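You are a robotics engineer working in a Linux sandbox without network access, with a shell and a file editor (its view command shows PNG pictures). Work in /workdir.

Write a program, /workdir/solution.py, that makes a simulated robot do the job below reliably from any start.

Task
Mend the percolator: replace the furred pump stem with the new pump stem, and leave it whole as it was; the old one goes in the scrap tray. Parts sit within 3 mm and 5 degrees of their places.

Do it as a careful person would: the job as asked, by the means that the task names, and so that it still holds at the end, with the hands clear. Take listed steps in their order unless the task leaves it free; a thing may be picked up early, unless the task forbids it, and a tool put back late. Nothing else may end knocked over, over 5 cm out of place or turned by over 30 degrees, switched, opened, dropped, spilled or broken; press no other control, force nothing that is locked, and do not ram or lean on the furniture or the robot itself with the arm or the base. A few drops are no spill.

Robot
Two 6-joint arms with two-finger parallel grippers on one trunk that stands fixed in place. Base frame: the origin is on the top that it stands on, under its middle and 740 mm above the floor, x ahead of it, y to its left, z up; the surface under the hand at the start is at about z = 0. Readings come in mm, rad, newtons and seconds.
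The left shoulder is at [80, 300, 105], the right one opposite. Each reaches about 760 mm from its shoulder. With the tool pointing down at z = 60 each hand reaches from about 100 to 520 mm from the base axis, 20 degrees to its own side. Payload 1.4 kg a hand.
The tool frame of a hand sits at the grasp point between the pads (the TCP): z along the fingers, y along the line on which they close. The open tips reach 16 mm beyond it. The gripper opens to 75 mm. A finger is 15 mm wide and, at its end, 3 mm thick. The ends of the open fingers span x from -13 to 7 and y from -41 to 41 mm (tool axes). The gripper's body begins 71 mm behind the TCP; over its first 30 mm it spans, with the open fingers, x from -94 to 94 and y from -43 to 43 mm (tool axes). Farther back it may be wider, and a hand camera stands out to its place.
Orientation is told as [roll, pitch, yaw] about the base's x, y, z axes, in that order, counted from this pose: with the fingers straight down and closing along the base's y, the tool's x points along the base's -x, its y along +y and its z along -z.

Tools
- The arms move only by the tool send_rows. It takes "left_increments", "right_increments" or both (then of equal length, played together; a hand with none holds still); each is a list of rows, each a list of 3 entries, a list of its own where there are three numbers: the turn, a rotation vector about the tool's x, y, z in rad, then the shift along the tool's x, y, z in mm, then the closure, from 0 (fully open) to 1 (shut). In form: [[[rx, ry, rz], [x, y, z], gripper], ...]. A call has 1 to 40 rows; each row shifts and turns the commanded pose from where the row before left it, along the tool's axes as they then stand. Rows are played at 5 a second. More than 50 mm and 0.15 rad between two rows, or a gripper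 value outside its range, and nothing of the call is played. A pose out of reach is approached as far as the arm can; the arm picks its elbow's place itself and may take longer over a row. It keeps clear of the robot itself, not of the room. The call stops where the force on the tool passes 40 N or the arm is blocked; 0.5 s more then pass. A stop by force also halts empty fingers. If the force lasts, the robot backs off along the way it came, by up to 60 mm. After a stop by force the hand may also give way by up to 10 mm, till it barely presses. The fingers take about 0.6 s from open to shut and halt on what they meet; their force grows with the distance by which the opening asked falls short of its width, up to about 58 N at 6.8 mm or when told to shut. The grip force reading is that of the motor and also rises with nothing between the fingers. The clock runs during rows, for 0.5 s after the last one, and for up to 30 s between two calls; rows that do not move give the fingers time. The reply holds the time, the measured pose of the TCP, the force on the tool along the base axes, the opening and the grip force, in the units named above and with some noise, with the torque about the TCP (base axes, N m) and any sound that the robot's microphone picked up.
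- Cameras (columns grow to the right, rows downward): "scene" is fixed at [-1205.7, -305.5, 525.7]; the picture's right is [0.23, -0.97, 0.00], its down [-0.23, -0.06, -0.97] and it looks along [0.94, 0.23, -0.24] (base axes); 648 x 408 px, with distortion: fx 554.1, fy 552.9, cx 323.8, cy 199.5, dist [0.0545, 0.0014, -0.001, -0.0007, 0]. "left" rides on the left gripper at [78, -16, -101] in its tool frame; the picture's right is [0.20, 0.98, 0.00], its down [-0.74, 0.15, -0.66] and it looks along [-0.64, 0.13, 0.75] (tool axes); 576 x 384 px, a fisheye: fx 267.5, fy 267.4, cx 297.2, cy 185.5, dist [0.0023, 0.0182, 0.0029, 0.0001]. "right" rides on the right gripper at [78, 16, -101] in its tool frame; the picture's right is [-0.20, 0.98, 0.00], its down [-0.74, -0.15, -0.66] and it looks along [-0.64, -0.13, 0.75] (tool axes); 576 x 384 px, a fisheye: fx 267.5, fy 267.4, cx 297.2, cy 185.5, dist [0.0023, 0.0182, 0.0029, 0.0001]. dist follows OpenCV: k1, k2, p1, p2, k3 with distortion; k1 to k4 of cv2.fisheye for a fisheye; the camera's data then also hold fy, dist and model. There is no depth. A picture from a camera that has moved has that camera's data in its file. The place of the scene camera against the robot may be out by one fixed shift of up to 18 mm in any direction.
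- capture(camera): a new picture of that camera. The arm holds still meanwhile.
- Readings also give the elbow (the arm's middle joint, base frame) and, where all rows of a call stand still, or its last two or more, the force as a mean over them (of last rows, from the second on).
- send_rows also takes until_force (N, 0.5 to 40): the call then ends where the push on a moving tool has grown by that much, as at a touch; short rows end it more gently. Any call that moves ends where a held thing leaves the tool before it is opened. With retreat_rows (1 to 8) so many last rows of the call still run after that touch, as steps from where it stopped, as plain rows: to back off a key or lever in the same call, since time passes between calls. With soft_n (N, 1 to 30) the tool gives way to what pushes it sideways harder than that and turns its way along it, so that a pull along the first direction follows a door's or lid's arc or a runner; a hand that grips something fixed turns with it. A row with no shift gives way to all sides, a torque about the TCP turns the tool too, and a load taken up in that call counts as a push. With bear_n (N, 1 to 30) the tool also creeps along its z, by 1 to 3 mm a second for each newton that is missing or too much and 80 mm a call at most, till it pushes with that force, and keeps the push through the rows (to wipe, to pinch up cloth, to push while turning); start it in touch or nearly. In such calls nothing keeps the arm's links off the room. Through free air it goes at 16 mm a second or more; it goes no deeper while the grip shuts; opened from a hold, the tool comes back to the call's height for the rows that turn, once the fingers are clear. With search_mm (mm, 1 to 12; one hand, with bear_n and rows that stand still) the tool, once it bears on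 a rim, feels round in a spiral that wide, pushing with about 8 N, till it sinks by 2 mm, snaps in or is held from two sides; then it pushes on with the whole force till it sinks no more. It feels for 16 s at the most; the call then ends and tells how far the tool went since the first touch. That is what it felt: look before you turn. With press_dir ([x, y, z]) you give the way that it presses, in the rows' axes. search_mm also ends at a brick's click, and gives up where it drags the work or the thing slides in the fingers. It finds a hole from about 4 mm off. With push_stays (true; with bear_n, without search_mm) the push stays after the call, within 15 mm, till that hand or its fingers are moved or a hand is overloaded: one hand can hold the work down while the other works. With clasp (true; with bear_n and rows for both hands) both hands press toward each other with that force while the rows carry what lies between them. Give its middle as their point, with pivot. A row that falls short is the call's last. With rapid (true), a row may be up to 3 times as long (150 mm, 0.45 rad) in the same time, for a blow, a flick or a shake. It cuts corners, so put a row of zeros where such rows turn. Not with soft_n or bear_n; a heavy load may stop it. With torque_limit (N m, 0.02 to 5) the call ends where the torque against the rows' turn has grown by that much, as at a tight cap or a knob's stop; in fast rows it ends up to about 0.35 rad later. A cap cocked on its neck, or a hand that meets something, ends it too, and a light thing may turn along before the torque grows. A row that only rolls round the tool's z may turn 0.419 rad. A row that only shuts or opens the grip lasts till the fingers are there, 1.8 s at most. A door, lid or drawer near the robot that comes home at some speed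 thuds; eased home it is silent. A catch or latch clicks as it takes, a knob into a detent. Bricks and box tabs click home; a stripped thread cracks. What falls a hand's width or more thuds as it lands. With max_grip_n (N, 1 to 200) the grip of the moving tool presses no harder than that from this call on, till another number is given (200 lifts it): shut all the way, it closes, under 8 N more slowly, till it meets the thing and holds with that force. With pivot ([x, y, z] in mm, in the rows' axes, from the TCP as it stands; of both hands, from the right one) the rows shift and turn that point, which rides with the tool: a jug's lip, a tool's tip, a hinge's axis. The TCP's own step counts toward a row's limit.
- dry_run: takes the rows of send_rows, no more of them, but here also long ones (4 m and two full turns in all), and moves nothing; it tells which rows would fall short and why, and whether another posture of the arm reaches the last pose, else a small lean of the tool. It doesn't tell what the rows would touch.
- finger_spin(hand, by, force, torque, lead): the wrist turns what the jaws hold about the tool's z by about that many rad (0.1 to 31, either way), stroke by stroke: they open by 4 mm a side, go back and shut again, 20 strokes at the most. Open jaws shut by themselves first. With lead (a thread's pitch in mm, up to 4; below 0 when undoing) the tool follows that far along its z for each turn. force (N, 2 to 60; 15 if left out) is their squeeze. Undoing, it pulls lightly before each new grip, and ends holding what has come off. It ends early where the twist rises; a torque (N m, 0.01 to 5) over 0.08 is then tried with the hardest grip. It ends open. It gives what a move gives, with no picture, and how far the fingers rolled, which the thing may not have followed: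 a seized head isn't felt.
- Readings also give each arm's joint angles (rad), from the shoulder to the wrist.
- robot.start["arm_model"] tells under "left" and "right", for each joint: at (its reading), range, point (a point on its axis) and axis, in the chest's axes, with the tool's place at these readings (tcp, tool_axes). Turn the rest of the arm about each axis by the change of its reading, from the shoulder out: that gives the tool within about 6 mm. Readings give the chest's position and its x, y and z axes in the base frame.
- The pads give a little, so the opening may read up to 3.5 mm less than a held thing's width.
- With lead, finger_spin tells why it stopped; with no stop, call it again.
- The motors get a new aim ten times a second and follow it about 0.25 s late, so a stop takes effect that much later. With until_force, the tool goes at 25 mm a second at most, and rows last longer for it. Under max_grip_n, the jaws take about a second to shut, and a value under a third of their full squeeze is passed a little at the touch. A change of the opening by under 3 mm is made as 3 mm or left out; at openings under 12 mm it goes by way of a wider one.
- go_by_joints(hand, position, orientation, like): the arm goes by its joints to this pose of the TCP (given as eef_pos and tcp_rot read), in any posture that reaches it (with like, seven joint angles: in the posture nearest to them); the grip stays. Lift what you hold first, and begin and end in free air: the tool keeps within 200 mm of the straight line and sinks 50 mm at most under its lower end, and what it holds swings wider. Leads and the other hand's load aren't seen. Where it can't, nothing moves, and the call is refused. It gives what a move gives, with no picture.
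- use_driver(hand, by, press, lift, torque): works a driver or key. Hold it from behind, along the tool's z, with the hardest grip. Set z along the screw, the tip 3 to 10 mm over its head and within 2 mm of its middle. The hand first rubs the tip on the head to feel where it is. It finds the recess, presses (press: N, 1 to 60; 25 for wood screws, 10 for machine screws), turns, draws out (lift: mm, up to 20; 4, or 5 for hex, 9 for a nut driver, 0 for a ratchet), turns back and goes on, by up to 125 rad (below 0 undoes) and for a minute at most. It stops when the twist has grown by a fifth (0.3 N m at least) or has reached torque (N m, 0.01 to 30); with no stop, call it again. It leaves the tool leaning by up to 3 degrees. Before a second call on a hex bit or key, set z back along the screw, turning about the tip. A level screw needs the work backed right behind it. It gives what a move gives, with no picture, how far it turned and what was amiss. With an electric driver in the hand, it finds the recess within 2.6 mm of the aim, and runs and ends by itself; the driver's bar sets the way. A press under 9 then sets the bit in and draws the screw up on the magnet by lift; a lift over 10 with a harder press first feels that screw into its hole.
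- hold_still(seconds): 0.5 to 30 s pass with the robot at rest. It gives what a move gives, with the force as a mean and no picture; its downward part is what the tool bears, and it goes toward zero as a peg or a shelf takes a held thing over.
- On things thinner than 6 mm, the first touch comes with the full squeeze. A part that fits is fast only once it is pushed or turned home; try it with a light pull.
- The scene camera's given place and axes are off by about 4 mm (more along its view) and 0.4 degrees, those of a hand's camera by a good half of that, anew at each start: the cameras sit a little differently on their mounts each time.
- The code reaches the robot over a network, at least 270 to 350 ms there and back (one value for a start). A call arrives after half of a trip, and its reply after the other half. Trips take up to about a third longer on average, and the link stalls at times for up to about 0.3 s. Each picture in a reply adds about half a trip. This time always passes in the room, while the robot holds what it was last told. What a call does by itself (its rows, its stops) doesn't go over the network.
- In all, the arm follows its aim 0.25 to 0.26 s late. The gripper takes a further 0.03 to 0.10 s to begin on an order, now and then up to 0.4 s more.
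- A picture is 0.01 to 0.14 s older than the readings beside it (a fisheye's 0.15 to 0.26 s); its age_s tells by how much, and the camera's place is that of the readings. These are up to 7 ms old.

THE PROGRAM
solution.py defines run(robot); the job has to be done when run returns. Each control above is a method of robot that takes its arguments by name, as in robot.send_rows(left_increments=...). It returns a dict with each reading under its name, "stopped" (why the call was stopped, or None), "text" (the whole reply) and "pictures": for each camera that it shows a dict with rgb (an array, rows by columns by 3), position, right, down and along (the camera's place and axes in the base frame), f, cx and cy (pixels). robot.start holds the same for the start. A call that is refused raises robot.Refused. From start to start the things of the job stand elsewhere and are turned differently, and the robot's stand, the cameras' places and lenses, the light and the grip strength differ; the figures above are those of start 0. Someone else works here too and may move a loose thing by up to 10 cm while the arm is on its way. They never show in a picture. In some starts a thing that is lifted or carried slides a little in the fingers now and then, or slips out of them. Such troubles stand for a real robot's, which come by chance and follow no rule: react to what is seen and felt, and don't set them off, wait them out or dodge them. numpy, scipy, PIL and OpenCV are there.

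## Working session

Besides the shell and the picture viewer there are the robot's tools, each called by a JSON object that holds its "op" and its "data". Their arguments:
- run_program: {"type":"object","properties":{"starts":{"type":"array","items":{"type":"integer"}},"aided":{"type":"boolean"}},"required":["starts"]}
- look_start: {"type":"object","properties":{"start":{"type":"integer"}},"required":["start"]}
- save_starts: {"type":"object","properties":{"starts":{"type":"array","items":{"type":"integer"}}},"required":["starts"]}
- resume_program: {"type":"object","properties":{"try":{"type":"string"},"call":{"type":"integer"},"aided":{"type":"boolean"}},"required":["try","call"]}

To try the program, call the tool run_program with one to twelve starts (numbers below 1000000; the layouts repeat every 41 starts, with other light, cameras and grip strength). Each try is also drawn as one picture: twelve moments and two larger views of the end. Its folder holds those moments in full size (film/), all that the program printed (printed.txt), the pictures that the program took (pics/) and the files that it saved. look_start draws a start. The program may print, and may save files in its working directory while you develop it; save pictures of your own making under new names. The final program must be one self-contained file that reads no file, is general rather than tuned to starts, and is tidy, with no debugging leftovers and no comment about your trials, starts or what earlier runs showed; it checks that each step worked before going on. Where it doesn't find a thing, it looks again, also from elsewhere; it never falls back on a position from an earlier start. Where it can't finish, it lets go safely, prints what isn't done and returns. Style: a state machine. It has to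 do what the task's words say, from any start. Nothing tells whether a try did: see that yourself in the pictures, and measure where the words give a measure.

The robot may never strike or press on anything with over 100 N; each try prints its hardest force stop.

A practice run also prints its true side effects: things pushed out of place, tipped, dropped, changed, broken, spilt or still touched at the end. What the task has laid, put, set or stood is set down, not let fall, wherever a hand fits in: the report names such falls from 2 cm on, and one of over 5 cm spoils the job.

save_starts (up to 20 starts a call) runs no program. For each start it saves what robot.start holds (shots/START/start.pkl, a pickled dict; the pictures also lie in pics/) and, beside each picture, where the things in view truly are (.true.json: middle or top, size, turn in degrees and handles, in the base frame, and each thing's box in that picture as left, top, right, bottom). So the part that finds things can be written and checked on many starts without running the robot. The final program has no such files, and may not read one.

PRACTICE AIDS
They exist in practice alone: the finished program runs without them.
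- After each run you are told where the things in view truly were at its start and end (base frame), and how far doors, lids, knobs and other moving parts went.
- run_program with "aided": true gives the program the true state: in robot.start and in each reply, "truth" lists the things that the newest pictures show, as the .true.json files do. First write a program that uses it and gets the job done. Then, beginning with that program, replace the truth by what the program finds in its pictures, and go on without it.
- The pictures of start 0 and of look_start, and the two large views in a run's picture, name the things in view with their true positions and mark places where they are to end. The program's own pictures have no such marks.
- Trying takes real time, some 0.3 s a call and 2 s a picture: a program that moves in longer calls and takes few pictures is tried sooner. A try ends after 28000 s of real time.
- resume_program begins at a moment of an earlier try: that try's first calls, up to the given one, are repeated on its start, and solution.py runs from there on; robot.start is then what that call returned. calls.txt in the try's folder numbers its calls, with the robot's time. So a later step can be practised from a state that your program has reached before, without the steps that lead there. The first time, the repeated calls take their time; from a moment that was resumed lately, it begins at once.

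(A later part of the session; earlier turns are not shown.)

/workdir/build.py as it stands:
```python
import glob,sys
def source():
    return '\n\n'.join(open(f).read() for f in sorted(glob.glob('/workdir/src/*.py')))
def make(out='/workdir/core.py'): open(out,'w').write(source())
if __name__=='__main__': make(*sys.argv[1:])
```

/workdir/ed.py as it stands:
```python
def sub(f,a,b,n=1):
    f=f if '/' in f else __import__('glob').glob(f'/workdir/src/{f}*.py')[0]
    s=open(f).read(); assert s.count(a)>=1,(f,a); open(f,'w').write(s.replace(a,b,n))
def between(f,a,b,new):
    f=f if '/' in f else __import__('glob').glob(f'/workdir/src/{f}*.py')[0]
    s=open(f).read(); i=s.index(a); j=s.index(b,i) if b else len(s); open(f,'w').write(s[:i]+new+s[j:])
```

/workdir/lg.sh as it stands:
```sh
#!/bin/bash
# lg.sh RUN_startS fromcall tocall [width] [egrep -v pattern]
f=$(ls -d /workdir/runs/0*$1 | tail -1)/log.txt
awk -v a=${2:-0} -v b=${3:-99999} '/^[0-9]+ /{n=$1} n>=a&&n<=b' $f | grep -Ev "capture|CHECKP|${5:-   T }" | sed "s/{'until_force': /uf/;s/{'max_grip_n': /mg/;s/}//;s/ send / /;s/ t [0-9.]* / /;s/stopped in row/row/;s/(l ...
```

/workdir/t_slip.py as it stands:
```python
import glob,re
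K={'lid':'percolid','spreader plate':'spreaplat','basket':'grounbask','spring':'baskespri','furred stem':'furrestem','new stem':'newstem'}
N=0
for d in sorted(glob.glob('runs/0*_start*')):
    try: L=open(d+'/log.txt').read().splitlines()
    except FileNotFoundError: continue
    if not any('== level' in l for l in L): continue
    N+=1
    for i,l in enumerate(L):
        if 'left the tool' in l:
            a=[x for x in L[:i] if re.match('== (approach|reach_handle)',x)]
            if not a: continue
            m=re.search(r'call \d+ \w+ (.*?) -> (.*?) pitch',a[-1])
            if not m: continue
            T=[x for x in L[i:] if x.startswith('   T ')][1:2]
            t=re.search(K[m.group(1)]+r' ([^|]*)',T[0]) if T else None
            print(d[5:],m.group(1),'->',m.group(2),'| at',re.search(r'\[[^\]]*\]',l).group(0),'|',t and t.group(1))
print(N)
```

```bash
cd /workdir && python t_slip.py | cut -c1-170 | tail -30; grep -n "== seek" runs/081_start268/log.txt runs/072_start231/log.txt | head; ls runs/081_start268/ck_* runs/072_start231/ck_* | tr '\n' ' '
```

```text
027_start31 spreader plate -> [417.  430.1   0. ] | at [406.4, 163.0, 139.6] | [418.0, 156.0] [115.0, 130.0] t0 
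027_start31 spreader plate -> [417.  430.1   0. ] | at [407.8, 162.3, 139.0] | [423.0, 156.0] [115.0, 130.0] t0 
031_start27 lid -> pot | at [341.7, 314.0, 185.4] | [337.0, 338.0] [0.0, 47.0] t0 
031_start32 lid -> [257.8 491.2   0. ] | at [347.9, 360.8, 142.2] | [351.0, 336.0] [0.0, 47.0] t0 
031_start33 spreader plate -> [395.6 478.4   0. ] | at [390.7, 475.5, 47.5] | [394.0, 476.0] [0.0, 15.0] t0 
031_start33 spring -> new stem | at [274.0, 84.8, 179.6] | [303.0, 104.0] [4.0, 20.0] t0
041_start44 lid -> pot | at [328.7, 338.2, 162.0] | [342.0, 362.0] [0.0, 47.0] t0 
041_start66 spring -> new stem | at [215.6, 200.7, 176.7] | [248.0, 249.0] [0.0, 16.0] t0
041_start74 lid -> [257.8 491.1   0. ] | at [305.8, 426.7, 122.3] | [332.0, 406.0] [0.0, 47.0] t0 
041_start74 lid -> [197.5 538.3   0. ] | at [246.2, 333.4, 231.7] | [242.0, 299.0] [0.0, 47.0] t0 
045_start109 lid -> [257.8 491.    0. ] | at [350.5, 275.4, 183.3] | [365.0, 299.0] [-36.0, 85.0] t138 
045_start115 basket -> new stem | at [225.0, 588.7, 120.4] | [247.0, 609.0] [0.0, 40.0] t0 
045_start115 lid -> pot | at [254.1, 484.8, 175.7] | [252.0, 491.0] [0.0, 47.0] t0 
045_start93 spreader plate -> new stem | at [253.4, 262.6, 195.5] | [294.0, 312.0] [0.0, 15.0] t180 
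069_start202 basket -> new stem | at [326.2, 217.5, 130.7] | [337.0, 242.0] [0.0, 40.0] t0 
069_start213 lid -> pot | at [242.5, 489.1, 199.4] | [249.0, 483.0] [0.0, 47.0] t0 
069_start218 lid -> pot | at [273.5, 416.0, 112.4] | [274.0, 441.0] [0.0, 47.0] t0 
072_start228 lid -> pot | at [303.1, 420.2, 207.5] | [311.0, 427.0] [0.0, 47.0] t0 
072_start231 lid -> [257.7 491.    0. ] | at [348.0, 103.2, 204.5] | [355.0, 112.0] [120.0, 167.0] t0 
072_start231 lid -> [257.7 491.    0. ] | at [306.5, 450.5, 124.4] | [353.0, 433.0] [0.0, 47.0] t0 
072_start231 new stem -> [439.  326.5   0. ] | at [180.1, 148.1, 208.0] | [275.0, 143.0] [-37.0, 71.0] t101 
072_start233 lid -> [257.7 491.1   0. ] | at [345.5, 351.4, 153.8] | [389.0, 339.0] [0.0, 47.0] t0 
080_start249 lid -> [257.9 490.9   0. ] | at [329.1, 372.6, 142.5] | [340.0, 347.0] [0.0, 47.0] t0 
081_start264 basket -> new stem | at [330.3, 320.2, 81.7] | [339.0, 320.0] [0.0, 40.0] t0 
081_start266 lid -> [258. 491.   0.] | at [335.4, 163.4, 193.4] | [338.0, 166.0] [120.0, 167.0] t0 
081_start268 furred stem -> [ 338. -200.    4.] | at [422.4, 146.4, 168.5] | [334.0, 246.0] [-30.0, 63.0] t101 
081_start270 furred stem -> [ 398. -200.    4.] | at [423.3, 65.6, 188.7] | [343.0, 144.0] [-6.0, 115.0] t65 
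081_start271 basket -> [250.1 629.1   0. ] | at [340.6, 130.7, 184.3] | [348.0, 125.0] [75.0, 115.0] t0
081_start271 furred stem -> [ 402. -200.    4.] | at [449.4, 274.2, 193.6] | [435.0, 277.0] [0.0, 137.0] t0 
81
runs/081_start268/log.txt:558:== seek call 318
runs/072_start231/log.txt:150:== seek call 88
runs/072_start231/log.txt:288:== seek call 160
runs/072_start231/ck_114.pkl runs/072_start231/ck_131.pkl runs/072_start231/ck_148.pkl runs/072_start231/ck_159.pkl runs/072_start231/ck_160.pkl runs/072_start231/ck_174.pkl runs/072_start231/ck_192.pkl runs/072_start231/ck_44.pkl runs/072_start231/ck_60.pkl runs/072_start231/ck_64.pkl runs/072_start231/ck_86.pkl runs/072_start231/ck_88.pkl runs/072_start231/ck_96.pkl runs/081_start268/ck_114.pkl runs/081_start268/ck_135.pkl runs/081_start268/ck_155.pkl runs/081_start268/ck_171.pkl runs/081_start268/ck_189.pkl runs/081_start268/ck_199.pkl runs/081_start268/ck_217.pkl runs/081_start268/ck_227.pkl runs/081_start268/ck_247.pkl runs/081_start268/ck_260.pkl runs/081_start268/ck_275.pkl runs/081_start268/ck_288.pkl runs/081_start268/ck_305.pkl runs/081_start268/ck_316.pkl runs/081_start268/ck_318.pkl runs/081_start268/ck_330.pkl runs/081_start268/ck_349.pkl runs/081_start268/ck_369.pkl runs/081_start268/ck_44.pkl runs/081_start268/ck_71.pkl runs/081_start268/ck_92.pkl 
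```

```bash
cd /workdir && echo '{"ck":"runs/081_start268/ck_318.pkl","stop":8,"state":"choose"}' > conf.json
```

```text
(no output)
```

{"op": "resume_program", "data": {"try": "081_start268", "call": 318, "aided": true}}

```text
start 268: the program ran to its end; ended at 789 s after 51 calls; force stops 0; side effects: none; picture: runs/084_start268/film.png
truly, at the start (base frame, mm): new pump stem middle [446.0, 69.0, 69.0], turned -155.0 degrees; perc scrap top [334.0, -202.0, 4.0], turned -174.0 degrees; scrap tray middle [334.0, -202.0, 14.0], turned -174.0 degrees; percolator leaflet middle [612.0, 41.0, 133.0], turned -89.0 degrees; coffee can middle [720.0, -400.0, 70.0], turned -100.0 degrees
truly, at the end (base frame, mm): furred pump stem middle [334.0, -191.0, 73.0], turned 127.0 degrees; perc scrap top [334.0, -202.0, 4.0], turned -174.0 degrees; scrap tray middle [334.0, -202.0, 14.0], turned -174.0 degrees
The percolator is mended.
```

```bash
cd /workdir && ./lg.sh 84_start268 0 2000 130 "send_rows|capture|^[0-9]+ [lr] |^   T " | head -40; echo '{"ck":"runs/072_start231/ck_160.pkl","stop":5,"state":"choose"}' > conf.json
```

```text
== choose call 318
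== seek call 318
319 l 6  [342.7,202.7,189.0] F [-0.9,-0.2,-1.7] w 75.0 0.2
   sight furred stem reach 450 - | true ([334.0,246.0,17.0],101)
321 l 5  [257.5,222.4,190.7] F [0.4,0.2,0.7] w 75.0 0.1
   sight furred stem reach 450 [331.4 241.8  15.3] yaw 150 lean 101 | true ([334.0,246.0,17.0],101)
323 l 3  [262.6,275.4,187.5] F [0.0,-0.4,0.3] w 75.0 0.0
325 l 6  [211.9,218.3,191.2] F [-0.2,-0.9,0.7] w 75.0 0.0
   fit_lyin STEM [389.3 210.6  28.8] lean [-48.9  27.7] q 0.88 err [ 55.3 -35.4  58.8] tilt 101
== choose call 326
== approach call 326 left furred stem -> [397.5 228.2   0. ] pitch 45 -35 swings [345.6 -90. ]
327 l 6  [219.1,288.6,192.1] F [0.6,-0.1,0.0] w 75.0 0.0
   fit_lyin STEM [392.5 207.6  26.7] lean [-48.9  27.8] q 0.89 err [ 58.5 -38.4  56.7] tilt 101
== grasp call 328
329 l 2  [219.2,288.7,192.0] F [0.2,0.1,-0.4] w 29.9 0.0
330 l 14  [325.5,248.3,68.6] F [-0.1,0.4,-0.3] w 29.9 0.0
   fit_lyin STEM [391.1 207.7  27.2] lean [-48.7  27.9] q 0.88 err [ 57.1 -38.3  57.2] tilt 101
332 l 1  [327.2,247.2,69.2] F [-0.1,-0.3,-0.1] w 29.9 0.1
333 l 8 uf5 [327.4,247.9,28.6] F [0.7,0.4,1.3] w 29.9 0.1
334 l 1  [327.9,248.6,27.5] F [-0.3,-0.2,-0.1] w 29.9 0.0
335 l 1  [328.1,247.5,26.5] F [0.5,0.0,0.2] w 29.9 0.1
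336 l 1  [328.1,247.7,27.3] F [0.2,0.0,-0.6] w 29.9 0.1
337 l 4 mg35 [327.5,246.9,27.5] F [0.8,-0.4,-1.1] w 5.7 34.6
== lift call 337
338 l 6 uf8 [326.7,248.1,61.9] F [-0.2,0.6,-0.6] w 5.7 35.1
   fit_held STEM [389.5 209.2  62. ] lean [-49.   27.9] q 0.81 err [ 57.5 -37.8  58. ] tilt 101
== set_down call 339
340 l 19  [395.9,253.2,122.8] F [-0.2,0.5,0.2] w 5.7 34.5
   fit_held STEM [398.8 225.8  54.3] lean [ 3.9 20. ] q 0.76 err [ -5.2 -28.2   9.3] tilt 21
342 l 3  [396.8,253.8,96.2] F [-0.6,-0.5,-0.6] w 5.7 35.5
343 l 13 uf4 [397.3,255.5,76.5] F [-0.4,1.0,0.1] w 5.7 35.5 row 10 TOUCH
   feel short 19.0
== release call 343
344 l 2  [397.8,254.8,76.6] F [-1.5,0.8,-0.4] w 29.7 0.0
345 l 9  [398.5,257.7,160.9] F [-0.2,-0.8,-0.3] w 29.7 0.0
== check call 345
346 l 21  [320.6,267.4,188.2] F [-1.3,0.9,-0.8] w 75.0 0.1
   search_s STEM [395.9 223.1   0. ] lean [0. 0.] q 0.88 err [-4.1 -3.9  0. ] tilt 0
== choose call 347
== approach call 347 left furred stem -> [ 338. -200.    4.] pitch 45  swings [0. 0.]
```

{"op": "resume_program", "data": {"try": "072_start231", "call": 160, "aided": true}}

```text
start 231: the program ran to its end; ended at 722 s after 121 calls; force stops 0; side effects: none; picture: runs/085_start231/film.png
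truly, at the start (base frame, mm): percolator pot middle [350.0, 108.0, 63.0], turned -157.0 degrees; new pump stem middle [39.0, 105.0, 69.0], turned 107.0 degrees; percolator lid middle [355.0, 111.0, 143.0], turned -157.0 degrees; perc scrap top [177.0, -106.0, 4.0], turned -135.0 degrees; coffee can middle [262.0, -474.0, 70.0], turned -145.0 degrees; scrap tray middle [177.0, -106.0, 14.0], turned -135.0 degrees; percolator leaflet middle [556.0, -18.0, 133.0], turned -143.0 degrees
truly, at the end (base frame, mm): percolator pot middle [349.0, 110.0, 63.0], turned -158.0 degrees; new pump stem middle [353.0, 111.0, 73.0], turned -7.0 degrees; grounds basket middle [353.0, 111.0, 95.0], turned -169.0 degrees; spreader plate middle [230.0, 519.0, 8.0], turned -60.0 degrees; percolator lid middle [353.0, 433.0, 24.0], turned -92.0 degrees; furred pump stem middle [121.0, 35.0, 69.0], turned 158.0 degrees; perc scrap top [177.0, -106.0, 4.0], turned -135.0 degrees; coffee can middle [262.0, -474.0, 70.0], turned -145.0 degrees; scrap tray middle [177.0, -106.0, 14.0], turned -135.0 degrees; percolator leaflet middle [556.0, -18.0, 133.0], turned -143.0 degrees
Not done: the spreader plate isn't seated on the new stem; the lid isn't seated on the pot; the furred stem isn't in the scrap tray
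```

```bash
cd /workdir && ./lg.sh 85_start231 0 2000 130 "send_rows|capture|^[0-9]+ [lr] |^   T " | head -60
```

```text
== choose call 160
== seek call 160
161 l 3  [162.5,190.5,192.5] F [-0.2,-0.8,0.5] w 74.8 0.0
   sight new stem reach 450 [113.6 -21.3  60. ] yaw 90 lean 60 | true ([279.0,138.0,17.0],101)
163 l 15  [102.7,6.9,193.1] F [-0.3,0.2,-0.2] w 74.8 0.0
   fit_lyin STEM [107.3 -97.3  24.9] lean [10.  47.1] q 0.42 err [ -14.7 -132.3   24.9] tilt 0
   sight new stem reach 30 - | true ([279.0,138.0,17.0],101)
165 l 4  [92.3,70.6,225.8] F [0.0,-0.2,-1.0] w 74.8 0.0
   fit_lyin STEM [108.4 -95.1  22.2] lean [ 1.2 47.2] q 0.50 err [ -13.6 -130.1   22.2] tilt 0
   sight new stem reach 30 - | true ([279.0,138.0,17.0],101)
167 l 35  [237.0,550.7,231.5] F [0.6,1.2,0.3] w 74.8 0.2
168 r 37  [146.5,101.7,190.9] F [-0.7,-2.0,-1.0] w 74.8 0.1
   sight new stem reach 450 [275.6 133.2  14.4] yaw 46 lean 101 | true ([279.0,138.0,17.0],101)
170 r 6  [253.0,57.9,191.2] F [0.0,0.0,0.5] w 74.8 0.0
   fit_lyin STEM [229.6  89.7  27. ] lean [39.4 39.8] q 0.69 err [-49.4 -48.3  59. ] tilt 101
== choose call 171
== approach call 171 left new stem -> [333.2 564.    0. ] pitch -25 55 swings [96.4 90. ]
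172 r 34  [244.0,-533.2,222.2] F [-0.1,1.2,-1.3] w 74.8 0.0
173 l 26  [216.6,185.5,192.1] F [0.2,-0.8,0.8] w 74.8 0.0
   fit_lyin STEM [233.8  93.1  28.1] lean [38.4 40.8] q 0.44 err [-45.2 -44.9  60.1] tilt 101
   sight new stem reach 130 [278.7 141.6  13.5] yaw 45 lean 102 | true ([279.0,138.0,17.0],101)
== grasp call 174
175 l 2  [216.3,185.3,191.6] F [-1.1,0.1,-0.3] w 29.9 0.0
176 l 16  [243.1,108.6,78.2] F [0.3,0.4,0.7] w 29.9 0.0
   fit_lyin STEM [231.1  92.9  28. ] lean [39.1 40. ] q 0.65 err [-47.9 -45.1  60. ] tilt 101
178 l 1  [243.9,110.6,77.9] F [-0.2,0.2,-1.2] w 29.9 0.1
179 l 8 uf5 [244.0,110.2,36.4] F [-0.1,-0.1,-0.1] w 29.9 0.1
180 l 1  [244.2,110.6,35.3] F [-0.4,0.2,0.4] w 29.9 0.0
181 l 4 mg35 [244.9,108.7,38.1] F [0.3,0.0,1.8] w 5.9 34.1
== lift call 181
182 l 6 uf8 [244.4,110.7,70.7] F [0.5,-0.6,-1.4] w 5.9 33.7
   fit_held STEM [233.4  95.9  60.7] lean [38.3 41. ] q 0.70 err [-46.6 -45.1  58.7] tilt 101
== set_down call 183
184 l 40  [242.3,491.8,202.5] F [-0.4,0.0,1.3] w 5.9 33.9
185 l 10  [326.9,574.0,82.5] F [2.6,1.0,-0.4] w 5.9 33.5
   fit_held STEM [330.9 563.7  53.3] lean [-14.5  14.8] q 0.80 err [ 15.9 -17.3  15.3] tilt 23
187 l 3  [328.1,574.5,56.6] F [0.6,1.3,0.1] w 5.9 33.7
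188 l 13 uf4 [327.1,575.6,39.7] F [-1.3,-0.2,0.6] w 5.9 34.2 row 9 TOUCH
   feel short 21.1
== release call 188
189 l 2  [328.2,575.4,39.4] F [-0.8,-0.3,-0.8] w 29.9 0.0
190 l 13  [333.3,579.8,120.3] F [1.3,0.3,-0.2] w 29.9 0.0 left hand out of reach,approached as far as the arm can: row 9 (row 9: j
== check call 190
191 l 23  [248.7,522.1,199.4] F [0.6,0.0,1.9] w 75.0 0.2
   ?? command off 2.5 deg,lag [0. 0. 0.]
   search_s STEM [336.7 564.7  -2.6] lean [0. 0.] q 0.90 err [-0.3  1.7 -2.6] tilt 0
== choose call 192
== approach call 192 left spring -> new stem pitch 35  swings [0. 0.]
193 l 33  [98.6,106.1,210.2] F [0.7,-0.2,0.1] w 75.0 0.0
   ?? command off 2.6 deg,lag [ 2.6  1.9 -3.2]
   search_s STEM [121.6  37.8   2.4] lean [0. 0.] q 0.88 err [-0.4  2.8  2.4] tilt 0
== grasp call 194
195 l 4  [147.5,75.4,197.4] F [0.3,-1.3,0.5] w 75.0 0.0
   ?? command off 2.4 deg,lag [  3.3   3.1 -12. ]
197 l 5  [40.3,50.9,199.0] F [-0.8,-0.7,0.3] w 75.0 0.0
   ?? command off 2.6 deg,lag [  3.3   3.  -15.6]
   fit_stan STEM [122.4  39.6   4.7] lean [0.9 1.1] q 0.72 err [0.4 4.6 4.7] tilt 0
199 l 3  [102.9,30.3,184.4] F [-0.9,-0.2,-1.0] w 45.0 0.0
   ?? command off 2.4 deg,lag [  3.5   3.4 -20.1]
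200 l 1  [104.0,31.0,183.7] F [0.1,0.1,0.7] w 36.0 0.0
```

```bash
cd /workdir && cat src/30_arm.py; grep -n -E "^190 |^191 " runs/085_start231/log.txt | cut -c1-400; ./lg.sh 85_start231 200 290 130 "send_rows|capture|^   T " | head -60
```

```text
class Trouble(Exception):
    """A step didn't come off."""


class Moved(Trouble):
    """A thing isn't where it was last seen."""


class Hemmed(Trouble):
    """An arm has no clear way."""


class Slipped(Trouble):
    """The held part is gone."""


class Arm:
    """One arm with its camera. Poses are true ones, save those named read."""

    def __init__(self, robot, side):
        self.robot, self.side = robot, side
        start = robot.start
        chest = Pose(start["chest position"], orthonormal(np.transpose(start["chest axes"])))
        self.chain = Chain(start["arm_model"][side], chest)
        self.base = self.chain.base
        self.inward = -np.sign(self.base[1])
        self.take_readings(start)
        self.read_mount = self.read_pose.inverse() * Picture(start["pictures"][side]).read_pose
        self.mount = self.read_mount
        self.command = self.read_pose
        self.lag = np.zeros(3)
        self.aim = self.pose
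        self.closure = 0.0
        self.heard = ""
        self.rest = self.posed(-52, 300, 220, 25)

    def take_readings(self, reply):
        def reading(name):
            return np.array(reply[f"{self.side}_{name}"], float)
        self.read_pose = Pose(reading("eef_pos"),
                              Rotation.from_euler("xyz", reading("tcp_rot")).as_matrix() @ FINGERS_DOWN)
        self.q = reading("joint angles")[Chain.JOINTS]
        self.width = float(reading("width"))

    @property
    def pose(self):
        return self.chain.true_pose(self.read_pose, self.q)

    def spot(self, angle, radius, z):
        """A point so many degrees inward from straight ahead of the arm's base."""
        return at_height(self.base + radius * heading(self.inward * np.radians(angle)), z)

    def posed(self, angle, radius, z, pitch, swing=0, roll=0):
        """The pose at that spot; swing and roll are degrees inward."""
        point = self.spot(angle, radius, z)
        return Pose(point, pointing(self.outward(point) + self.inward * np.radians(swing), pitch, self.inward * roll))

    def outward(self, point):
        return bearing(point - self.base)

    def look(self):
        picture = Picture(self.robot.capture(camera=self.side)["pictures"][self.side])
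        picture.q, picture.arm = self.q, self
        self.locate(picture)
        picture.mask_own_hand(self.width)
        return picture

    def locate(self, picture):
        picture.tool = self.chain.true_pose(picture.read_pose * self.read_mount.inverse(), picture.q)
        picture.camera = picture.tool * self.mount

    def commands_for(self, poses):
        p, R, _, _ = self.chain.frames(self.chain.solve(poses)[0])
        return [Pose(place + self.lag, axes) for place, axes in zip(p, R)]

    def rows_for(self, commands):
        steps = [a.inverse() * b for a, b in zip([self.command] + commands, commands)]
        return [[turn_of(step.R).tolist(), step.p.tolist(), self.closure] for step in steps]

    def play(self, commands, **options):
        """Sends one call of rows and keeps track of the commanded pose."""
        reply = self.robot.send_rows(**{f"{self.side}_increments": self.rows_for(commands)}, **options)
        self.take_readings(reply)
        if "on the row's line" in reply["text"]:
            self.command = nearest_along([self.command] + commands, self.read_pose.p)
        elif reply["stopped"] or "out of reach" in reply["text"] or "now the measured" in reply["text"]:
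            self.command, self.lag = self.read_pose, np.zeros(3)
        else:
            self.command = commands[-1]
        self.heard += "".join(line for line in reply["text"].splitlines() if line.startswith("heard"))
        if "left the tool" in reply["text"]:
            self.aim = self.pose
            raise Slipped(f"something slipped from the {self.side} hand")
        return reply

    def move(self, *goals, step=25.0, **options):
        """Goes through the goals on straight lines. Returns the last reply."""
        commands = [self.command]
        for command in self.commands_for(in_steps([self.aim, *goals], step)):
            commands += in_steps([commands[-1], command], 45.0, 0.14)
        for i in range(1, len(commands), 40):
            reply = self.play(commands[i:i + 40], **options)
            if reply["stopped"] or self.command is not commands[i:i + 40][-1]:
                break
        self.aim = goals[-1] if self.command is commands[-1] else self.pose
        return reply

    def settle(self, goal, tolerance, step=25.0):
        """Goes to the goal and takes out what the soft joints leave of the way; for use in free air."""
        if goal is not self.aim:
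            self.move(goal, step=step)
        for share in (0.9, 0.6, 0.6, 0.6):
            miss = goal.p - self.pose.p
            if not tolerance < length(miss) < 12 or goal is not self.aim:
                break
            self.lag = self.lag + share * miss
            self.move(goal)
        if length(goal.p - self.pose.p) > tolerance + 3:
            raise Trouble(f"the {self.side} hand doesn't get to its place")

    def feel(self, goal, force, step, slack=0.0):
        """Goes to the goal until something bears against the hand. Returns how far it stays from there.

        The joints' friction can feel like a touch, so a stop farther off than slack has to come twice.
        """
        short = np.inf
        while self.move(goal, step=step, until_force=force)["stopped"]:
            self.aim = Pose(self.pose.p, goal.R)
            before, short = short, length(goal.p - self.pose.p)
            if short < slack or before - short < 1.5:
                return short
        return 0.0 if self.aim is goal else length(goal.p - self.pose.p)

    def grip(self, opening, force=None):
        """Opens to so many mm, or with 0 shuts with that force. The width then tells what is held."""
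        self.closure = 1 - opening / 75
        options = {} if force is None else {"max_grip_n": force}
        with contextlib.suppress(Slipped):
            self.play([self.command] * (2 if force is None else 4), **options)


def in_steps(poses, step, angle=0.1):
    """The poses after the first, with more between them where they lie far apart."""
    result = []
    for a, b in zip(poses, poses[1:]):
        count = int(max(1, np.ceil(length(b.p - a.p) / step), np.ceil(a.angle_to(b) / angle)))
        result += [a.towards(b, i / count) for i in range(1, count)] + [b]
    return result


def nearest_along(poses, point):
    """The pose on the way through the poses that is nearest to the point."""
    shares = [np.dot(point - a.p, b.p - a.p) / max(length(b.p - a.p) ** 2, 1e-9) for a, b in zip(poses, poses[1:])]
    return min((a.towards(b, np.clip(share, 0, 1)) for a, b, share in zip(poses, poses[1:], shares)),
               key=lambda pose: length(pose.p - point))
55:190 send l 13  t 536.0 [333.3, 579.8, 120.3] F [1.3, 0.3, -0.2] w 29.9 0.0 left hand out of reach, approached as far as the arm can: row 9 (row 9: joint 4 at its end (1 is at the shoulder); short by 6.0 mm and 0.0 rad)
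57:191 send l 23  t 541.6 [248.7, 522.1, 199.4] F [0.6, 0.0, 1.9] w 75.0 0.2
200 l 1  [104.0,31.0,183.7] F [0.1,0.1,0.7] w 36.0 0.0
   ?? command off 2.6 deg,lag [  4.6   4.3 -21.1]
201 l 15 uf5 [101.3,28.3,94.9] F [-1.2,-0.5,1.3] w 36.0 0.1
   ?? command off 2.7 deg,lag [  4.6   4.3 -21.1]
202 l 1  [103.1,29.1,93.7] F [0.2,0.3,1.3] w 36.0 0.0
   ?? command off 2.6 deg,lag [  7.1   5.5 -21.9]
203 l 1  [104.4,29.7,93.4] F [0.7,0.2,0.4] w 36.0 0.0
   ?? command off 2.5 deg,lag [  7.9   5.8 -21.6]
204 l 4 mg15 [103.7,29.4,94.2] F [-0.3,0.2,0.1] w 13.0 15.0
   ?? command off 2.4 deg,lag [  7.9   5.8 -21.6]
   fit_stan STEM [122.   36.5   2.1] lean [ 1.4 -0.6] q 0.86 err [1.  1.5 2.1] tilt 0
   OFF furred stem [-3.2 -1.1  0. ]
== lift call 205
206 l 16 uf8 [108.0,32.4,186.6] F [-0.2,0.8,-0.9] w 13.0 14.8
   ?? command off 2.5 deg,lag [  7.9   5.8 -21.6]
== align call 207
208 l 32  [339.3,510.7,176.9] F [-1.1,0.2,-0.7] w 13.0 14.9
   ?? command off 2.3 deg,lag [  7.9   5.8 -21.6]
210 l 5  [264.8,588.0,187.2] F [0.6,-0.1,-0.3] w 13.0 14.4
   ?? command off 2.2 deg,lag [  6.7   5.2 -12.3]
   fit_stan STEM [335.7 562.4  -0.9] lean [ 0.7 -1.2] q 0.84 err [-1.3 -0.6 -0.9] tilt 0
== seat call 211
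   REL spring out 0.3 side -2.1 pitch 35 nudge 0
212 l 7  [328.0,568.3,178.4] F [-0.2,-1.1,-0.2] w 13.0 15.0
   ?? command off 2.5 deg,lag [ 6.3  4.2 -8. ]
213 l 1  [328.7,568.7,184.8] F [-0.5,-0.7,0.2] w 13.0 14.8
   ?? command off 2.2 deg,lag [ 6.2  4.2 -2.2]
214 l 1  [328.5,568.9,184.9] F [0.2,-0.7,-0.4] w 13.0 14.8
   ?? command off 2.2 deg,lag [ 5.6  3.8 -2.1]
215 l 1  [328.5,568.4,185.1] F [-0.7,0.6,0.6] w 13.0 15.1
   ?? command off 2.1 deg,lag [ 5.1  3.4 -2.1]
216 l 3 uf5 [326.8,567.9,176.9] F [-0.4,1.0,-0.1] w 13.0 14.4
   ?? command off 2.6 deg,lag [ 5.1  3.4 -2.1]
217 l 1  [327.7,568.2,175.7] F [-0.3,0.4,-0.5] w 13.0 13.9
   ?? command off 2.6 deg,lag [ 6.1  3.9 -3. ]
218 l 40 uf3 [324.8,566.8,96.7] F [0.3,0.5,-0.1] w 13.0 14.9
   ?? command off 2.4 deg,lag [ 6.1  3.9 -3. ]
219 l 8 uf3 [325.5,568.1,94.0] F [-0.6,-0.5,-0.5] w 13.0 14.8 row 4 TOUCH
   ?? command off 2.1 deg,lag [ 6.1  3.9 -3. ]
220 l 7 uf3 [325.4,568.4,94.1] F [-0.9,-0.8,-1.0] w 12.9 14.5 row 2 TOUCH
   ?? command off 1.8 deg,lag [ 6.1  3.9 -3. ]
   feel short 13.0
   fit_stan STEM [333.1 561.9   0.7] lean [1.9 0.1] q 0.93 err [-2.9 -0.1  0.7] tilt 0
   OFF new stem [-2.2 -0.4  0. ]
== release call 221
222 l 2  [325.5,567.9,93.9] F [0.0,0.6,-0.7] w 36.9 0.1
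   ?? command off 2.1 deg,lag [ 6.1  3.9 -3. ]
223 l 4 mg15 [324.8,568.0,93.2] F [0.2,0.6,1.6] w 12.5 11.9
   ?? command off 2.1 deg,lag [ 6.1  3.9 -3. ]
224 l 2  [325.2,567.6,93.2] F [-0.3,0.0,-0.3] w 36.5 0.0
   ?? command off 2.1 deg,lag [ 6.1  3.9 -3. ]
225 l 9  [327.3,568.2,180.0] F [-0.4,-0.9,-0.9] w 36.5 0.0
   ?? command off 2.0 deg,lag [ 6.1  3.9 -3. ]
== check call 225
226 l 5  [260.1,525.8,197.1] F [0.4,-0.3,0.1] w 74.5 0.1
   ?? command off 2.2 deg,lag [ 6.1  3.9 -3. ]
   search_s STEM [336.  564.5  -3.1] lean [0. 0.] q 0.88 err [ 0.   1.5 -3.1] tilt 0
== choose call 227
== approach call 227 left new stem -> pot pitch 40  swings [0. 0.]
228 l 1  [257.4,524.9,195.1] F [0.9,0.9,0.3] w 74.5 0.0
```

```bash
cd /workdir && grep -h "out of reach" runs/0[4-8]*/log.txt | sed -E 's/.*(hand out of reach.*)/\1/' | cut -c1-260 | sort | uniq -c | sort -rn | head -20; grep -n "out of reach" harness.py; grep -c "command off" runs/0[78]*/log.txt | awk -F: '$2>3' 
```

```text
      5 hand out of reach, approached as far as the arm can: row 1 (row 1: joint 4 at its end (1 is at the shoulder); short by 9.0 mm and 0.0 rad)
      4 hand out of reach, approached as far as the arm can: row 1 (row 1: joint 4 at its end (1 is at the shoulder); short by 8.0 mm and 0.0 rad)
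      2 hand out of reach, approached as far as the arm can: row 8 (row 8: joint 4 at its end (1 is at the shoulder); short by 7.0 mm and 0.0 rad)
      1 hand out of reach, approached as far as the arm can: row 9 (row 9: joint 4 at its end (1 is at the shoulder); short by 6.0 mm and 0.0 rad)
      1 hand out of reach, approached as far as the arm can: row 9 (row 9: joint 4 at its end (1 is at the shoulder); short by 10.0 mm and 0.0 rad)
      1 hand out of reach, approached as far as the arm can: row 7 (row 7: the arm would meet the robot's body; short by 15.0 mm and 0.052 rad)
      1 hand out of reach, approached as far as the arm can: row 7 (row 7: the arm would meet the robot's body; short by 14.0 mm and 0.052 rad)
      1 hand out of reach, approached as far as the arm can: row 6 (row 6: the arm would meet the robot's body; short by 6.0 mm and 0.017 rad)
      1 hand out of reach, approached as far as the arm can: row 4 (row 4: the arm would meet the robot's body; short by 15.0 mm and 0.052 rad)
      1 hand out of reach, approached as far as the arm can: row 4 (row 4: the arm would meet the robot's body; short by 12.0 mm and 0.052 rad)
      1 hand out of reach, approached as far as the arm can: row 3 (row 3: the arm would meet the robot's body; short by 15.0 mm and 0.052 rad)
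      1 hand out of reach, approached as far as the arm can: row 3 (row 3: the arm would meet the robot's body; short by 14.0 mm and 0.052 rad)
      1 hand out of reach, approached as far as the arm can: row 3 (row 3: the arm would meet the robot's body; short by 13.0 mm and 0.052 rad)
      1 hand out of reach, approached as far as the arm can: row 3 (row 3: the arm would meet the robot's body; short by 12.0 mm and 0.052 rad)
      1 hand out of reach, approached as far as the arm can: row 25 (row 25: joint 3, 4 at its end (1 is at the shoulder); short by 29.0 mm and 0.035 rad)
      1 hand out of reach, approached as far as the arm can: row 10 (row 10: joint 4 at its end (1 is at the shoulder); short by 4.0 mm and 0.0 rad)
      1 hand out of reach, approached as far as the arm can: row 1 (row 1: joint 4 at its end (1 is at the shoulder); short by 7.0 mm and 0.0 rad)
runs/072_start225/log.txt:5
runs/072_start226/log.txt:5
runs/072_start230/log.txt:20
runs/075_start231/log.txt:4
runs/076_start231/log.txt:42
runs/080_start248/log.txt:13
runs/080_start253/log.txt:8
runs/080_start254/log.txt:19
runs/080_start259/log.txt:10
runs/081_start260/log.txt:65
runs/081_start262/log.txt:22
runs/081_start266/log.txt:88
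runs/081_start267/log.txt:4
runs/081_start271/log.txt:58
runs/083_start270/log.txt:5
runs/085_start231/log.txt:67
```

```bash
cd /workdir && for r in 081_start260 081_start266 081_start271 081_start262 080_start254 076_start231; do echo $r; grep -m1 -B3 "command off" runs/$r/log.txt | cut -c1-260; grep "command off" runs/$r/log.txt | awk '{print $4}' | sort -n | sed -n '1p;$p' | tr '\n' ' '; echo; done; grep -l "out of reach" runs/0[678]*/log.txt; grep -h -m2 -o "now the measured.*" runs/08*/log.txt | sort | uniq -c | head -3; grep -n "text" harness.py | head
```

```text
081_start260
201 send l 27  t 438.0 [355.9, 229.0, 204.8] F [-1.1, -0.2, -0.4] w 13.0 27.1
202 capture left
203 send l 18  t 443.5 [273.3, 82.5, 205.7] F [-1.1, 0.8, -1.6] w 13.0 26.7
   ?? command off 0.6 deg, lag [5.7 2.2 0.4]
0.1 1.0 
081_start266
   fit_held BASKET [247.9 628.4  45.4] lean [-0.1  0.4] q 0.84 err [-2.1 -0.6  0.4] tilt 1
133 send l 3  t 317.9 [243.8, 629.2, 70.1] F [0.9, 0.8, 0.2] w 12.7 26.5
134 send l 13 {'until_force': 4} t 320.7 [246.3, 635.1, 52.4] F [-1.1, -0.2, -0.2] w 12.3 28.1 stopped in row 9 (left hand): TOUCH
   ?? command off 1.4 deg, lag [ 0.5 -0.1 -0.3]
0.5 2.0 
081_start271
   fit_stan BASKET [251.  630.7   7.3] lean [ 0.3 -0.6] q 0.63 err [-3.  -1.3  7.3] tilt 0
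218 send l 1  t 455.0 [265.1, 628.6, 71.5] F [-1.0, -0.4, -0.4] w 40.9 0.3
219 send l 1  t 456.0 [263.9, 627.4, 72.5] F [-0.4, -0.2, 0.8] w 37.0 0.1
   ?? command off 0.3 deg, lag [-3.7 -4.1  2.9]
0.1 0.6 
081_start262
238 send l 1  t 534.8 [393.3, 489.1, 63.8] F [-1.0, 0.0, -0.2] w 50.0 0.1
239 send l 5 {'until_force': 5} t 536.8 [393.4, 488.5, 34.0] F [-0.1, 0.3, -0.2] w 44.9 0.0
240 send l 1  t 537.9 [392.9, 489.2, 32.3] F [0.0, -0.2, 0.2] w 44.9 0.0
   ?? command off 0.3 deg, lag [-1.4  5.9 -2.4]
0.3 0.9 
080_start254
== seat call 264
   REL lid out -2.1 side 3.4 pitch 25 nudge 0
265 send l 11  t 586.3 [212.8, -21.2, 203.5] F [-0.2, 0.7, -1.2] w 28.3 36.2
   ?? command off 0.2 deg, lag [-3.9 -5.3  1.5]
0.1 1.3 
076_start231
221 send l 8 {'until_force': 5} t 544.8 [246.1, 112.2, 37.4] F [0.1, 0.4, 1.1] w 29.6 0.2
222 send l 1  t 545.9 [246.7, 112.2, 36.5] F [0.0, 0.9, -0.9] w 29.6 0.0
223 send l 4 {'max_grip_n': 35} t 548.5 [248.7, 109.6, 40.4] F [-0.5, 0.3, 0.7] w 5.9 34.0
   ?? command off 1.5 deg, lag [ 0.8 -0.6 -0.4]
1.5 2.8 
runs/076_start231/log.txt
runs/081_start270/log.txt
runs/082_start270/log.txt
runs/085_start231/log.txt
      7 now the measured one
27:        if name=='dry_run': s.log(s.n,'dry',r['text'][:300].replace('\n',' / ')); return r
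28:        extra=[l for l in r['text'].split('\n') if not l.startswith(('left_','right_','chest','time_s','stops so far','left joints','right joints'))]
```

```bash
cd /workdir && ./lg.sh 76_start231 222 262 170 "capture|^   T |fit_|search_" | head -60; grep -n -A2 -B2 "out of reach" runs/082_start270/log.txt runs/081_start270/log.txt | cut -c1-250 | head -30
```

```text
222 l 1  [246.7,112.2,36.5] F [0.0,0.9,-0.9] w 29.6 0.0
223 l 4 mg35 [248.7,109.6,40.4] F [-0.5,0.3,0.7] w 5.9 34.0
   ?? command off 1.5 deg,lag [ 0.8 -0.6 -0.4]
== lift call 223
224 l 6 uf8 [245.7,111.6,70.4] F [-0.1,-0.2,-0.8] w 5.9 34.3
== set_down call 225
226 l 40  [242.7,491.6,205.6] F [-1.8,-0.2,-0.4] w 5.9 33.8
227 l 10  [326.9,573.5,88.7] F [-2.2,-0.9,-0.3] w 5.9 33.7
229 l 2  [327.3,576.1,77.3] F [-0.2,-0.7,0.4] w 5.9 34.0
230 l 13 uf4 [327.4,577.2,43.4] F [-0.2,-0.1,-0.3] w 5.9 33.9 row 13 TOUCH
   feel short 5.9
== release call 230
231 l 2  [328.2,578.2,43.5] F [-1.1,-0.7,0.4] w 29.9 0.0
232 l 11  [333.4,581.9,120.0] F [-0.3,0.0,-0.1] w 29.9 0.1 left hand out of reach,approached as far as the arm can: row 9 (row 9: joint 4 at its end (1 is at the shoulder
== check call 232
233 l 23  [241.0,514.3,199.5] F [0.4,0.2,0.3] w 75.0 0.1
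   ?? command off 2.3 deg,lag [0. 0. 0.]
== choose call 234
== approach call 234 left furred stem -> [126.4  33.2   0. ] pitch 30  swings [-15.   0.]
235 l 10  [341.2,334.1,196.9] F [-1.0,-0.4,-0.4] w 75.0 0.1
   ?? command off 2.6 deg,lag [ 2.2  1.7 -3.3]
== grasp call 236
237 l 5  [429.2,325.0,173.5] F [0.9,1.0,1.0] w 75.0 0.0
   ?? command off 2.4 deg,lag [ 3.6  2.5 -5.3]
239 l 1  [433.4,324.8,174.8] F [-1.1,0.3,-0.5] w 30.4 0.1
   ?? command off 2.4 deg,lag [ 5.1  3.7 -4.6]
240 l 8 uf5 [432.0,324.6,133.1] F [0.4,0.7,0.5] w 30.4 0.1
   ?? command off 2.4 deg,lag [ 5.1  3.7 -4.6]
241 l 1  [432.7,325.8,131.3] F [-0.9,0.8,-0.4] w 30.4 0.0
   ?? command off 2.7 deg,lag [ 7.1  4.9 -4.7]
242 l 1  [434.4,326.0,132.5] F [-0.5,-0.4,-1.1] w 30.4 0.1
   ?? command off 2.5 deg,lag [ 8.1  5.  -3.7]
243 l 4 mg35 [435.4,326.3,132.7] F [-0.5,-1.2,0.7] w 5.9 32.7
   ?? command off 2.4 deg,lag [ 8.1  5.  -3.7]
== lift call 243
244 l 6 uf8 [435.0,327.2,167.1] F [-0.6,0.3,-0.8] w 5.9 31.4
   ?? command off 2.4 deg,lag [ 8.1  5.  -3.7]
== set_down call 245
246 l 32  [111.0,21.7,199.5] F [0.1,-1.0,0.2] w 5.9 31.7
   ?? command off 2.3 deg,lag [ 8.1  5.  -3.7]
248 l 3  [108.1,19.9,160.9] F [0.4,-0.3,0.5] w 5.9 32.1
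   ?? command off 2.3 deg,lag [  7.1   4.3 -12.6]
249 l 13 uf4 [107.9,18.4,137.5] F [0.0,0.5,-1.2] w 5.9 32.5 row 10 TOUCH
   ?? command off 2.5 deg,lag [  7.1   4.3 -12.6]
   feel short 23.2
== release call 249
250 l 2  [107.8,18.4,137.6] F [0.4,0.4,0.8] w 29.9 0.1
   ?? command off 2.5 deg,lag [  7.1   4.3 -12.6]
251 l 4  [107.7,18.0,164.2] F [0.4,0.9,-0.2] w 29.9 0.1
   ?? command off 2.5 deg,lag [  7.1   4.3 -12.6]
== check call 251
252 l 5  [100.7,100.7,177.8] F [0.4,0.0,0.2] w 75.0 0.0
   ?? command off 2.3 deg,lag [  7.1   4.3 -12.6]
== choose call 253
== approach call 253 left spring -> new stem pitch 35  swings [0. 0.]
254 l 1  [100.2,100.3,185.3] F [0.2,0.5,-1.0] w 75.0 0.2
   ?? command off 2.4 deg,lag [ 6.4  4.6 -5.1]
== grasp call 255
256 l 4  [146.9,68.3,185.8] F [0.3,0.4,-0.1] w 75.0 0.0
   ?? command off 2.3 deg,lag [ 5.9  4.8 -1.4]
runs/082_start270/log.txt-123-372 capture left
runs/082_start270/log.txt-124-   sight furred stem reach 30 - | true ([343.0, 144.0, 55.0], 65)
runs/082_start270/log.txt:125:373 send l 9  t 1240.8 [-16.9, 66.6, 197.3] F [0.7, 0.4, -1.6] w 75.0 0.1 left hand out of reach, approached as far as the arm can: row 7 (row 7: the arm would meet the robot's body; short by 14.0 mm and 0.052 rad)
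runs/082_start270/log.txt-126-374 send l 22  t 1246.2 [126.0, 11.6, 185.1] F [-0.7, 0.5, -0.7] w 75.0 0.0
runs/082_start270/log.txt-127-375 capture left
--
runs/082_start270/log.txt-219-434 capture left
runs/082_start270/log.txt-220-   sight furred stem reach 30 - | true ([343.0, 144.0, 55.0], 65)
runs/082_start270/log.txt:221:435 send l 9  t 1696.6 [-15.4, 65.4, 200.2] F [0.8, -0.7, 0.5] w 75.0 0.1 left hand out of reach, approached as far as the arm can: row 6 (row 6: the arm would meet the robot's body; short by 6.0 mm and 0.017 rad)
runs/082_start270/log.txt-222-436 send l 22  t 1702.0 [128.5, 8.7, 183.3] F [-1.4, 1.5, -0.2] w 75.0 0.1
runs/082_start270/log.txt-223-437 capture left
--
runs/081_start270/log.txt-555-309 capture left
runs/081_start270/log.txt-556-   sight furred stem reach 30 - | true ([343.0, 144.0, 55.0], 65)
runs/081_start270/log.txt:557:310 send l 9  t 698.0 [-16.6, 66.8, 197.7] F [0.4, -0.9, -0.7] w 75.0 0.1 left hand out of reach, approached as far as the arm can: row 7 (row 7: the arm would meet the robot's body; short by 15.0 mm and 0.052 rad)
runs/081_start270/log.txt-558-311 send l 22  t 703.3 [126.9, 9.6, 184.0] F [-0.1, 0.4, 0.0] w 75.0 0.1
runs/081_start270/log.txt-559-312 capture left
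```

```bash
cd /workdir && cat > e_tmp.py <<'EOF'
from ed import *
sub('30','''        if "on the row's line" in reply["text"]:''','''        if "on the row's line" in reply["text"] or "mm and 0.0 rad" in reply["text"]:''')
EOF
python e_tmp.py && python build.py core.py && echo '{"ck":"runs/072_start231/ck_160.pkl","stop":2,"state":"choose"}' > conf.json
```

```text
(no output)
```

{"op": "resume_program", "data": {"try": "072_start231", "call": 160, "aided": true}}

```text
start 231: the program ran to its end; ended at 511 s after 35 calls; force stops 0; side effects: none; picture: runs/086_start231/film.png
truly, at the start (base frame, mm): percolator pot middle [350.0, 108.0, 63.0], turned -157.0 degrees; new pump stem middle [39.0, 105.0, 69.0], turned 107.0 degrees; percolator lid middle [355.0, 111.0, 143.0], turned -157.0 degrees; perc scrap top [177.0, -106.0, 4.0], turned -135.0 degrees; coffee can middle [262.0, -474.0, 70.0], turned -145.0 degrees; scrap tray middle [177.0, -106.0, 14.0], turned -135.0 degrees; percolator leaflet middle [556.0, -18.0, 133.0], turned -143.0 degrees
truly, at the end (base frame, mm): percolator pot middle [349.0, 110.0, 63.0], turned -158.0 degrees; new pump stem middle [283.0, 611.0, 14.0], turned 40.0 degrees; grounds basket middle [338.0, 279.0, 20.0], turned -128.0 degrees; spreader plate middle [230.0, 519.0, 8.0], turned -60.0 degrees; percolator lid middle [353.0, 433.0, 24.0], turned -92.0 degrees; furred pump stem middle [122.0, 35.0, 69.0], turned 158.0 degrees; perc scrap top [177.0, -106.0, 4.0], turned -135.0 degrees; coffee can middle [262.0, -474.0, 70.0], turned -145.0 degrees
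Not done: the spring isn't seated on the new stem; the new stem isn't seated on the pot; the basket isn't seated on the new stem; the spreader plate isn't seated on the new stem; the lid isn't seated on the pot; the furred stem isn't in the scrap tray
```

```bash
cd /workdir; ./lg.sh 86_start231 160 2000 150 "send_rows|capture|^   T |fit_|sight" | tail -22
```

```text
176 l 17  [245.7,109.0,85.2] F [-0.3,0.0,0.0] w 29.9 0.0
178 l 1  [243.9,105.4,85.2] F [0.6,-0.3,0.8] w 29.9 0.0
179 l 8 uf5 [243.8,104.1,43.4] F [0.6,0.9,-0.8] w 29.9 0.1
180 l 1  [244.6,104.2,42.1] F [-0.3,-0.9,0.1] w 29.9 0.2
181 l 1  [244.6,104.2,42.1] F [0.5,0.1,0.7] w 29.9 0.1
182 l 1  [245.0,105.2,42.2] F [-0.4,-1.0,-0.3] w 29.9 0.0
183 l 1  [244.0,104.7,42.8] F [-0.8,1.6,-0.6] w 29.9 0.1
184 l 4 mg35 [244.3,104.6,43.3] F [1.2,-0.5,0.7] w 5.9 34.7
== lift call 184
185 l 6 uf8 [243.9,105.3,77.9] F [-0.3,-0.5,0.7] w 5.9 34.0
== set_down call 186
187 l 40  [236.7,522.8,150.7] F [0.6,-0.4,-0.6] w 5.9 33.9
188 l 9  [304.7,601.2,82.8] F [-1.1,-1.8,-0.5] w 5.9 33.9
190 l 3  [304.0,603.7,56.5] F [0.3,0.6,0.0] w 5.9 33.7
191 l 13 uf4 [304.0,604.7,37.5] F [-0.3,-0.7,-0.3] w 5.9 34.7 row 9 TOUCH
   feel short 20.9
== release call 191
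192 l 2  [303.9,604.7,37.1] F [-0.5,-0.1,-0.5] w 29.8 0.0
193 l 17  [304.0,603.1,154.6] F [0.4,0.9,-0.3] w 29.8 0.1 left hand out of reach,approached as far as the arm can: row 13 (row 13: joint 4 at its end 
== check call 193
194 l 18  [196.0,534.5,196.5] F [0.3,0.5,0.1] w 75.0 0.0
END 195 510.3
```

```bash
cd /workdir && ./lg.sh 86_start231 168 2000 170 "send_rows|capture|^   T " | grep -vE "^1(7[89]|8[0-3]) " | tail -34; ls runs/086_start231/p; python vf.py 86_start231 3 3 130 185 189 195:raw 2>&1 | tail -3
```

```text
   fit_lyin STEM [232.   93.3  29.2] lean [36.1 44.1] q 0.51 err [-47.  -44.7  61.2] tilt 101
   sight new stem reach 30 [277.4 140.4  13.1] yaw 45 lean 103 | true ([279.0,138.0,17.0],101)
169 l 23  [236.7,549.2,231.3] F [1.0,0.3,0.1] w 74.8 0.1
170 r 35  [251.9,82.2,192.4] F [-0.8,-1.2,-1.7] w 74.8 0.2
   fit_lyin STEM [229.4  85.2  28.7] lean [39.3 40.2] q 0.61 err [-49.6 -52.8  60.7] tilt 101
   sight new stem reach 30 [276.9 133.6  15.2] yaw 46 lean 103 | true ([279.0,138.0,17.0],101)
== choose call 171
== approach call 171 left new stem -> [333.2 564.    0. ] pitch 25 25 swings [277.8 -90. ]
172 r 35  [246.1,-536.1,222.9] F [-1.0,0.8,-1.7] w 74.8 0.0
173 l 26  [219.0,180.2,191.4] F [0.6,-0.6,0.3] w 74.8 0.0
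   fit_lyin STEM [232.6  94.8  27.7] lean [39.9 39.4] q 0.48 err [-46.4 -43.2  59.7] tilt 101
   sight new stem reach 130 [279.5 142.1  13.3] yaw 46 lean 102 | true ([279.0,138.0,17.0],101)
== grasp call 174
175 l 2  [218.5,180.6,191.1] F [-0.5,-0.4,0.0] w 29.9 0.0
176 l 17  [245.7,109.0,85.2] F [-0.3,0.0,0.0] w 29.9 0.0
   fit_lyin STEM [231.7  92.4  28.6] lean [39.2 39.9] q 0.71 err [-47.3 -45.6  60.6] tilt 101
184 l 4 mg35 [244.3,104.6,43.3] F [1.2,-0.5,0.7] w 5.9 34.7
== lift call 184
185 l 6 uf8 [243.9,105.3,77.9] F [-0.3,-0.5,0.7] w 5.9 34.0
   fit_held STEM [230.9  91.   63.5] lean [38.6 40.7] q 0.63 err [-46.1 -47.   58.5] tilt 100
== set_down call 186
187 l 40  [236.7,522.8,150.7] F [0.6,-0.4,-0.6] w 5.9 33.9
188 l 9  [304.7,601.2,82.8] F [-1.1,-1.8,-0.5] w 5.9 33.9
   fit_held STEM [334.4 560.   74.5] lean [-39.5  40.4] q 0.88 err [ 49.4 -52.   65.5] tilt 102
190 l 3  [304.0,603.7,56.5] F [0.3,0.6,0.0] w 5.9 33.7
191 l 13 uf4 [304.0,604.7,37.5] F [-0.3,-0.7,-0.3] w 5.9 34.7 row 9 TOUCH
   feel short 20.9
== release call 191
192 l 2  [303.9,604.7,37.1] F [-0.5,-0.1,-0.5] w 29.8 0.0
193 l 17  [304.0,603.1,154.6] F [0.4,0.9,-0.3] w 29.8 0.1 left hand out of reach,approached as far as the arm can: row 13 (row 13: joint 4 at its end (1 is at the shoulde
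== check call 193
194 l 18  [196.0,534.5,196.5] F [0.3,0.5,0.1] w 75.0 0.0
   fit_lyin STEM [325.6 559.8  29.9] lean [-36.8  42.1] q 0.72 err [ 42.6 -51.2  64.9] tilt 103
END 195 510.3
162.pkl
164.pkl
166.pkl
168.pkl
171.pkl
174.pkl
177.pkl
186.pkl
189.pkl
195.pkl
    d=pickle.load(open(path,'rb')); p=Picture.__new__(Picture); p.__dict__.update(d)
                  ~~~~^^^^^^^^^^^
FileNotFoundError: [Errno 2] No such file or directory: '/workdir/runs/086_start231/p/185.pkl'
```

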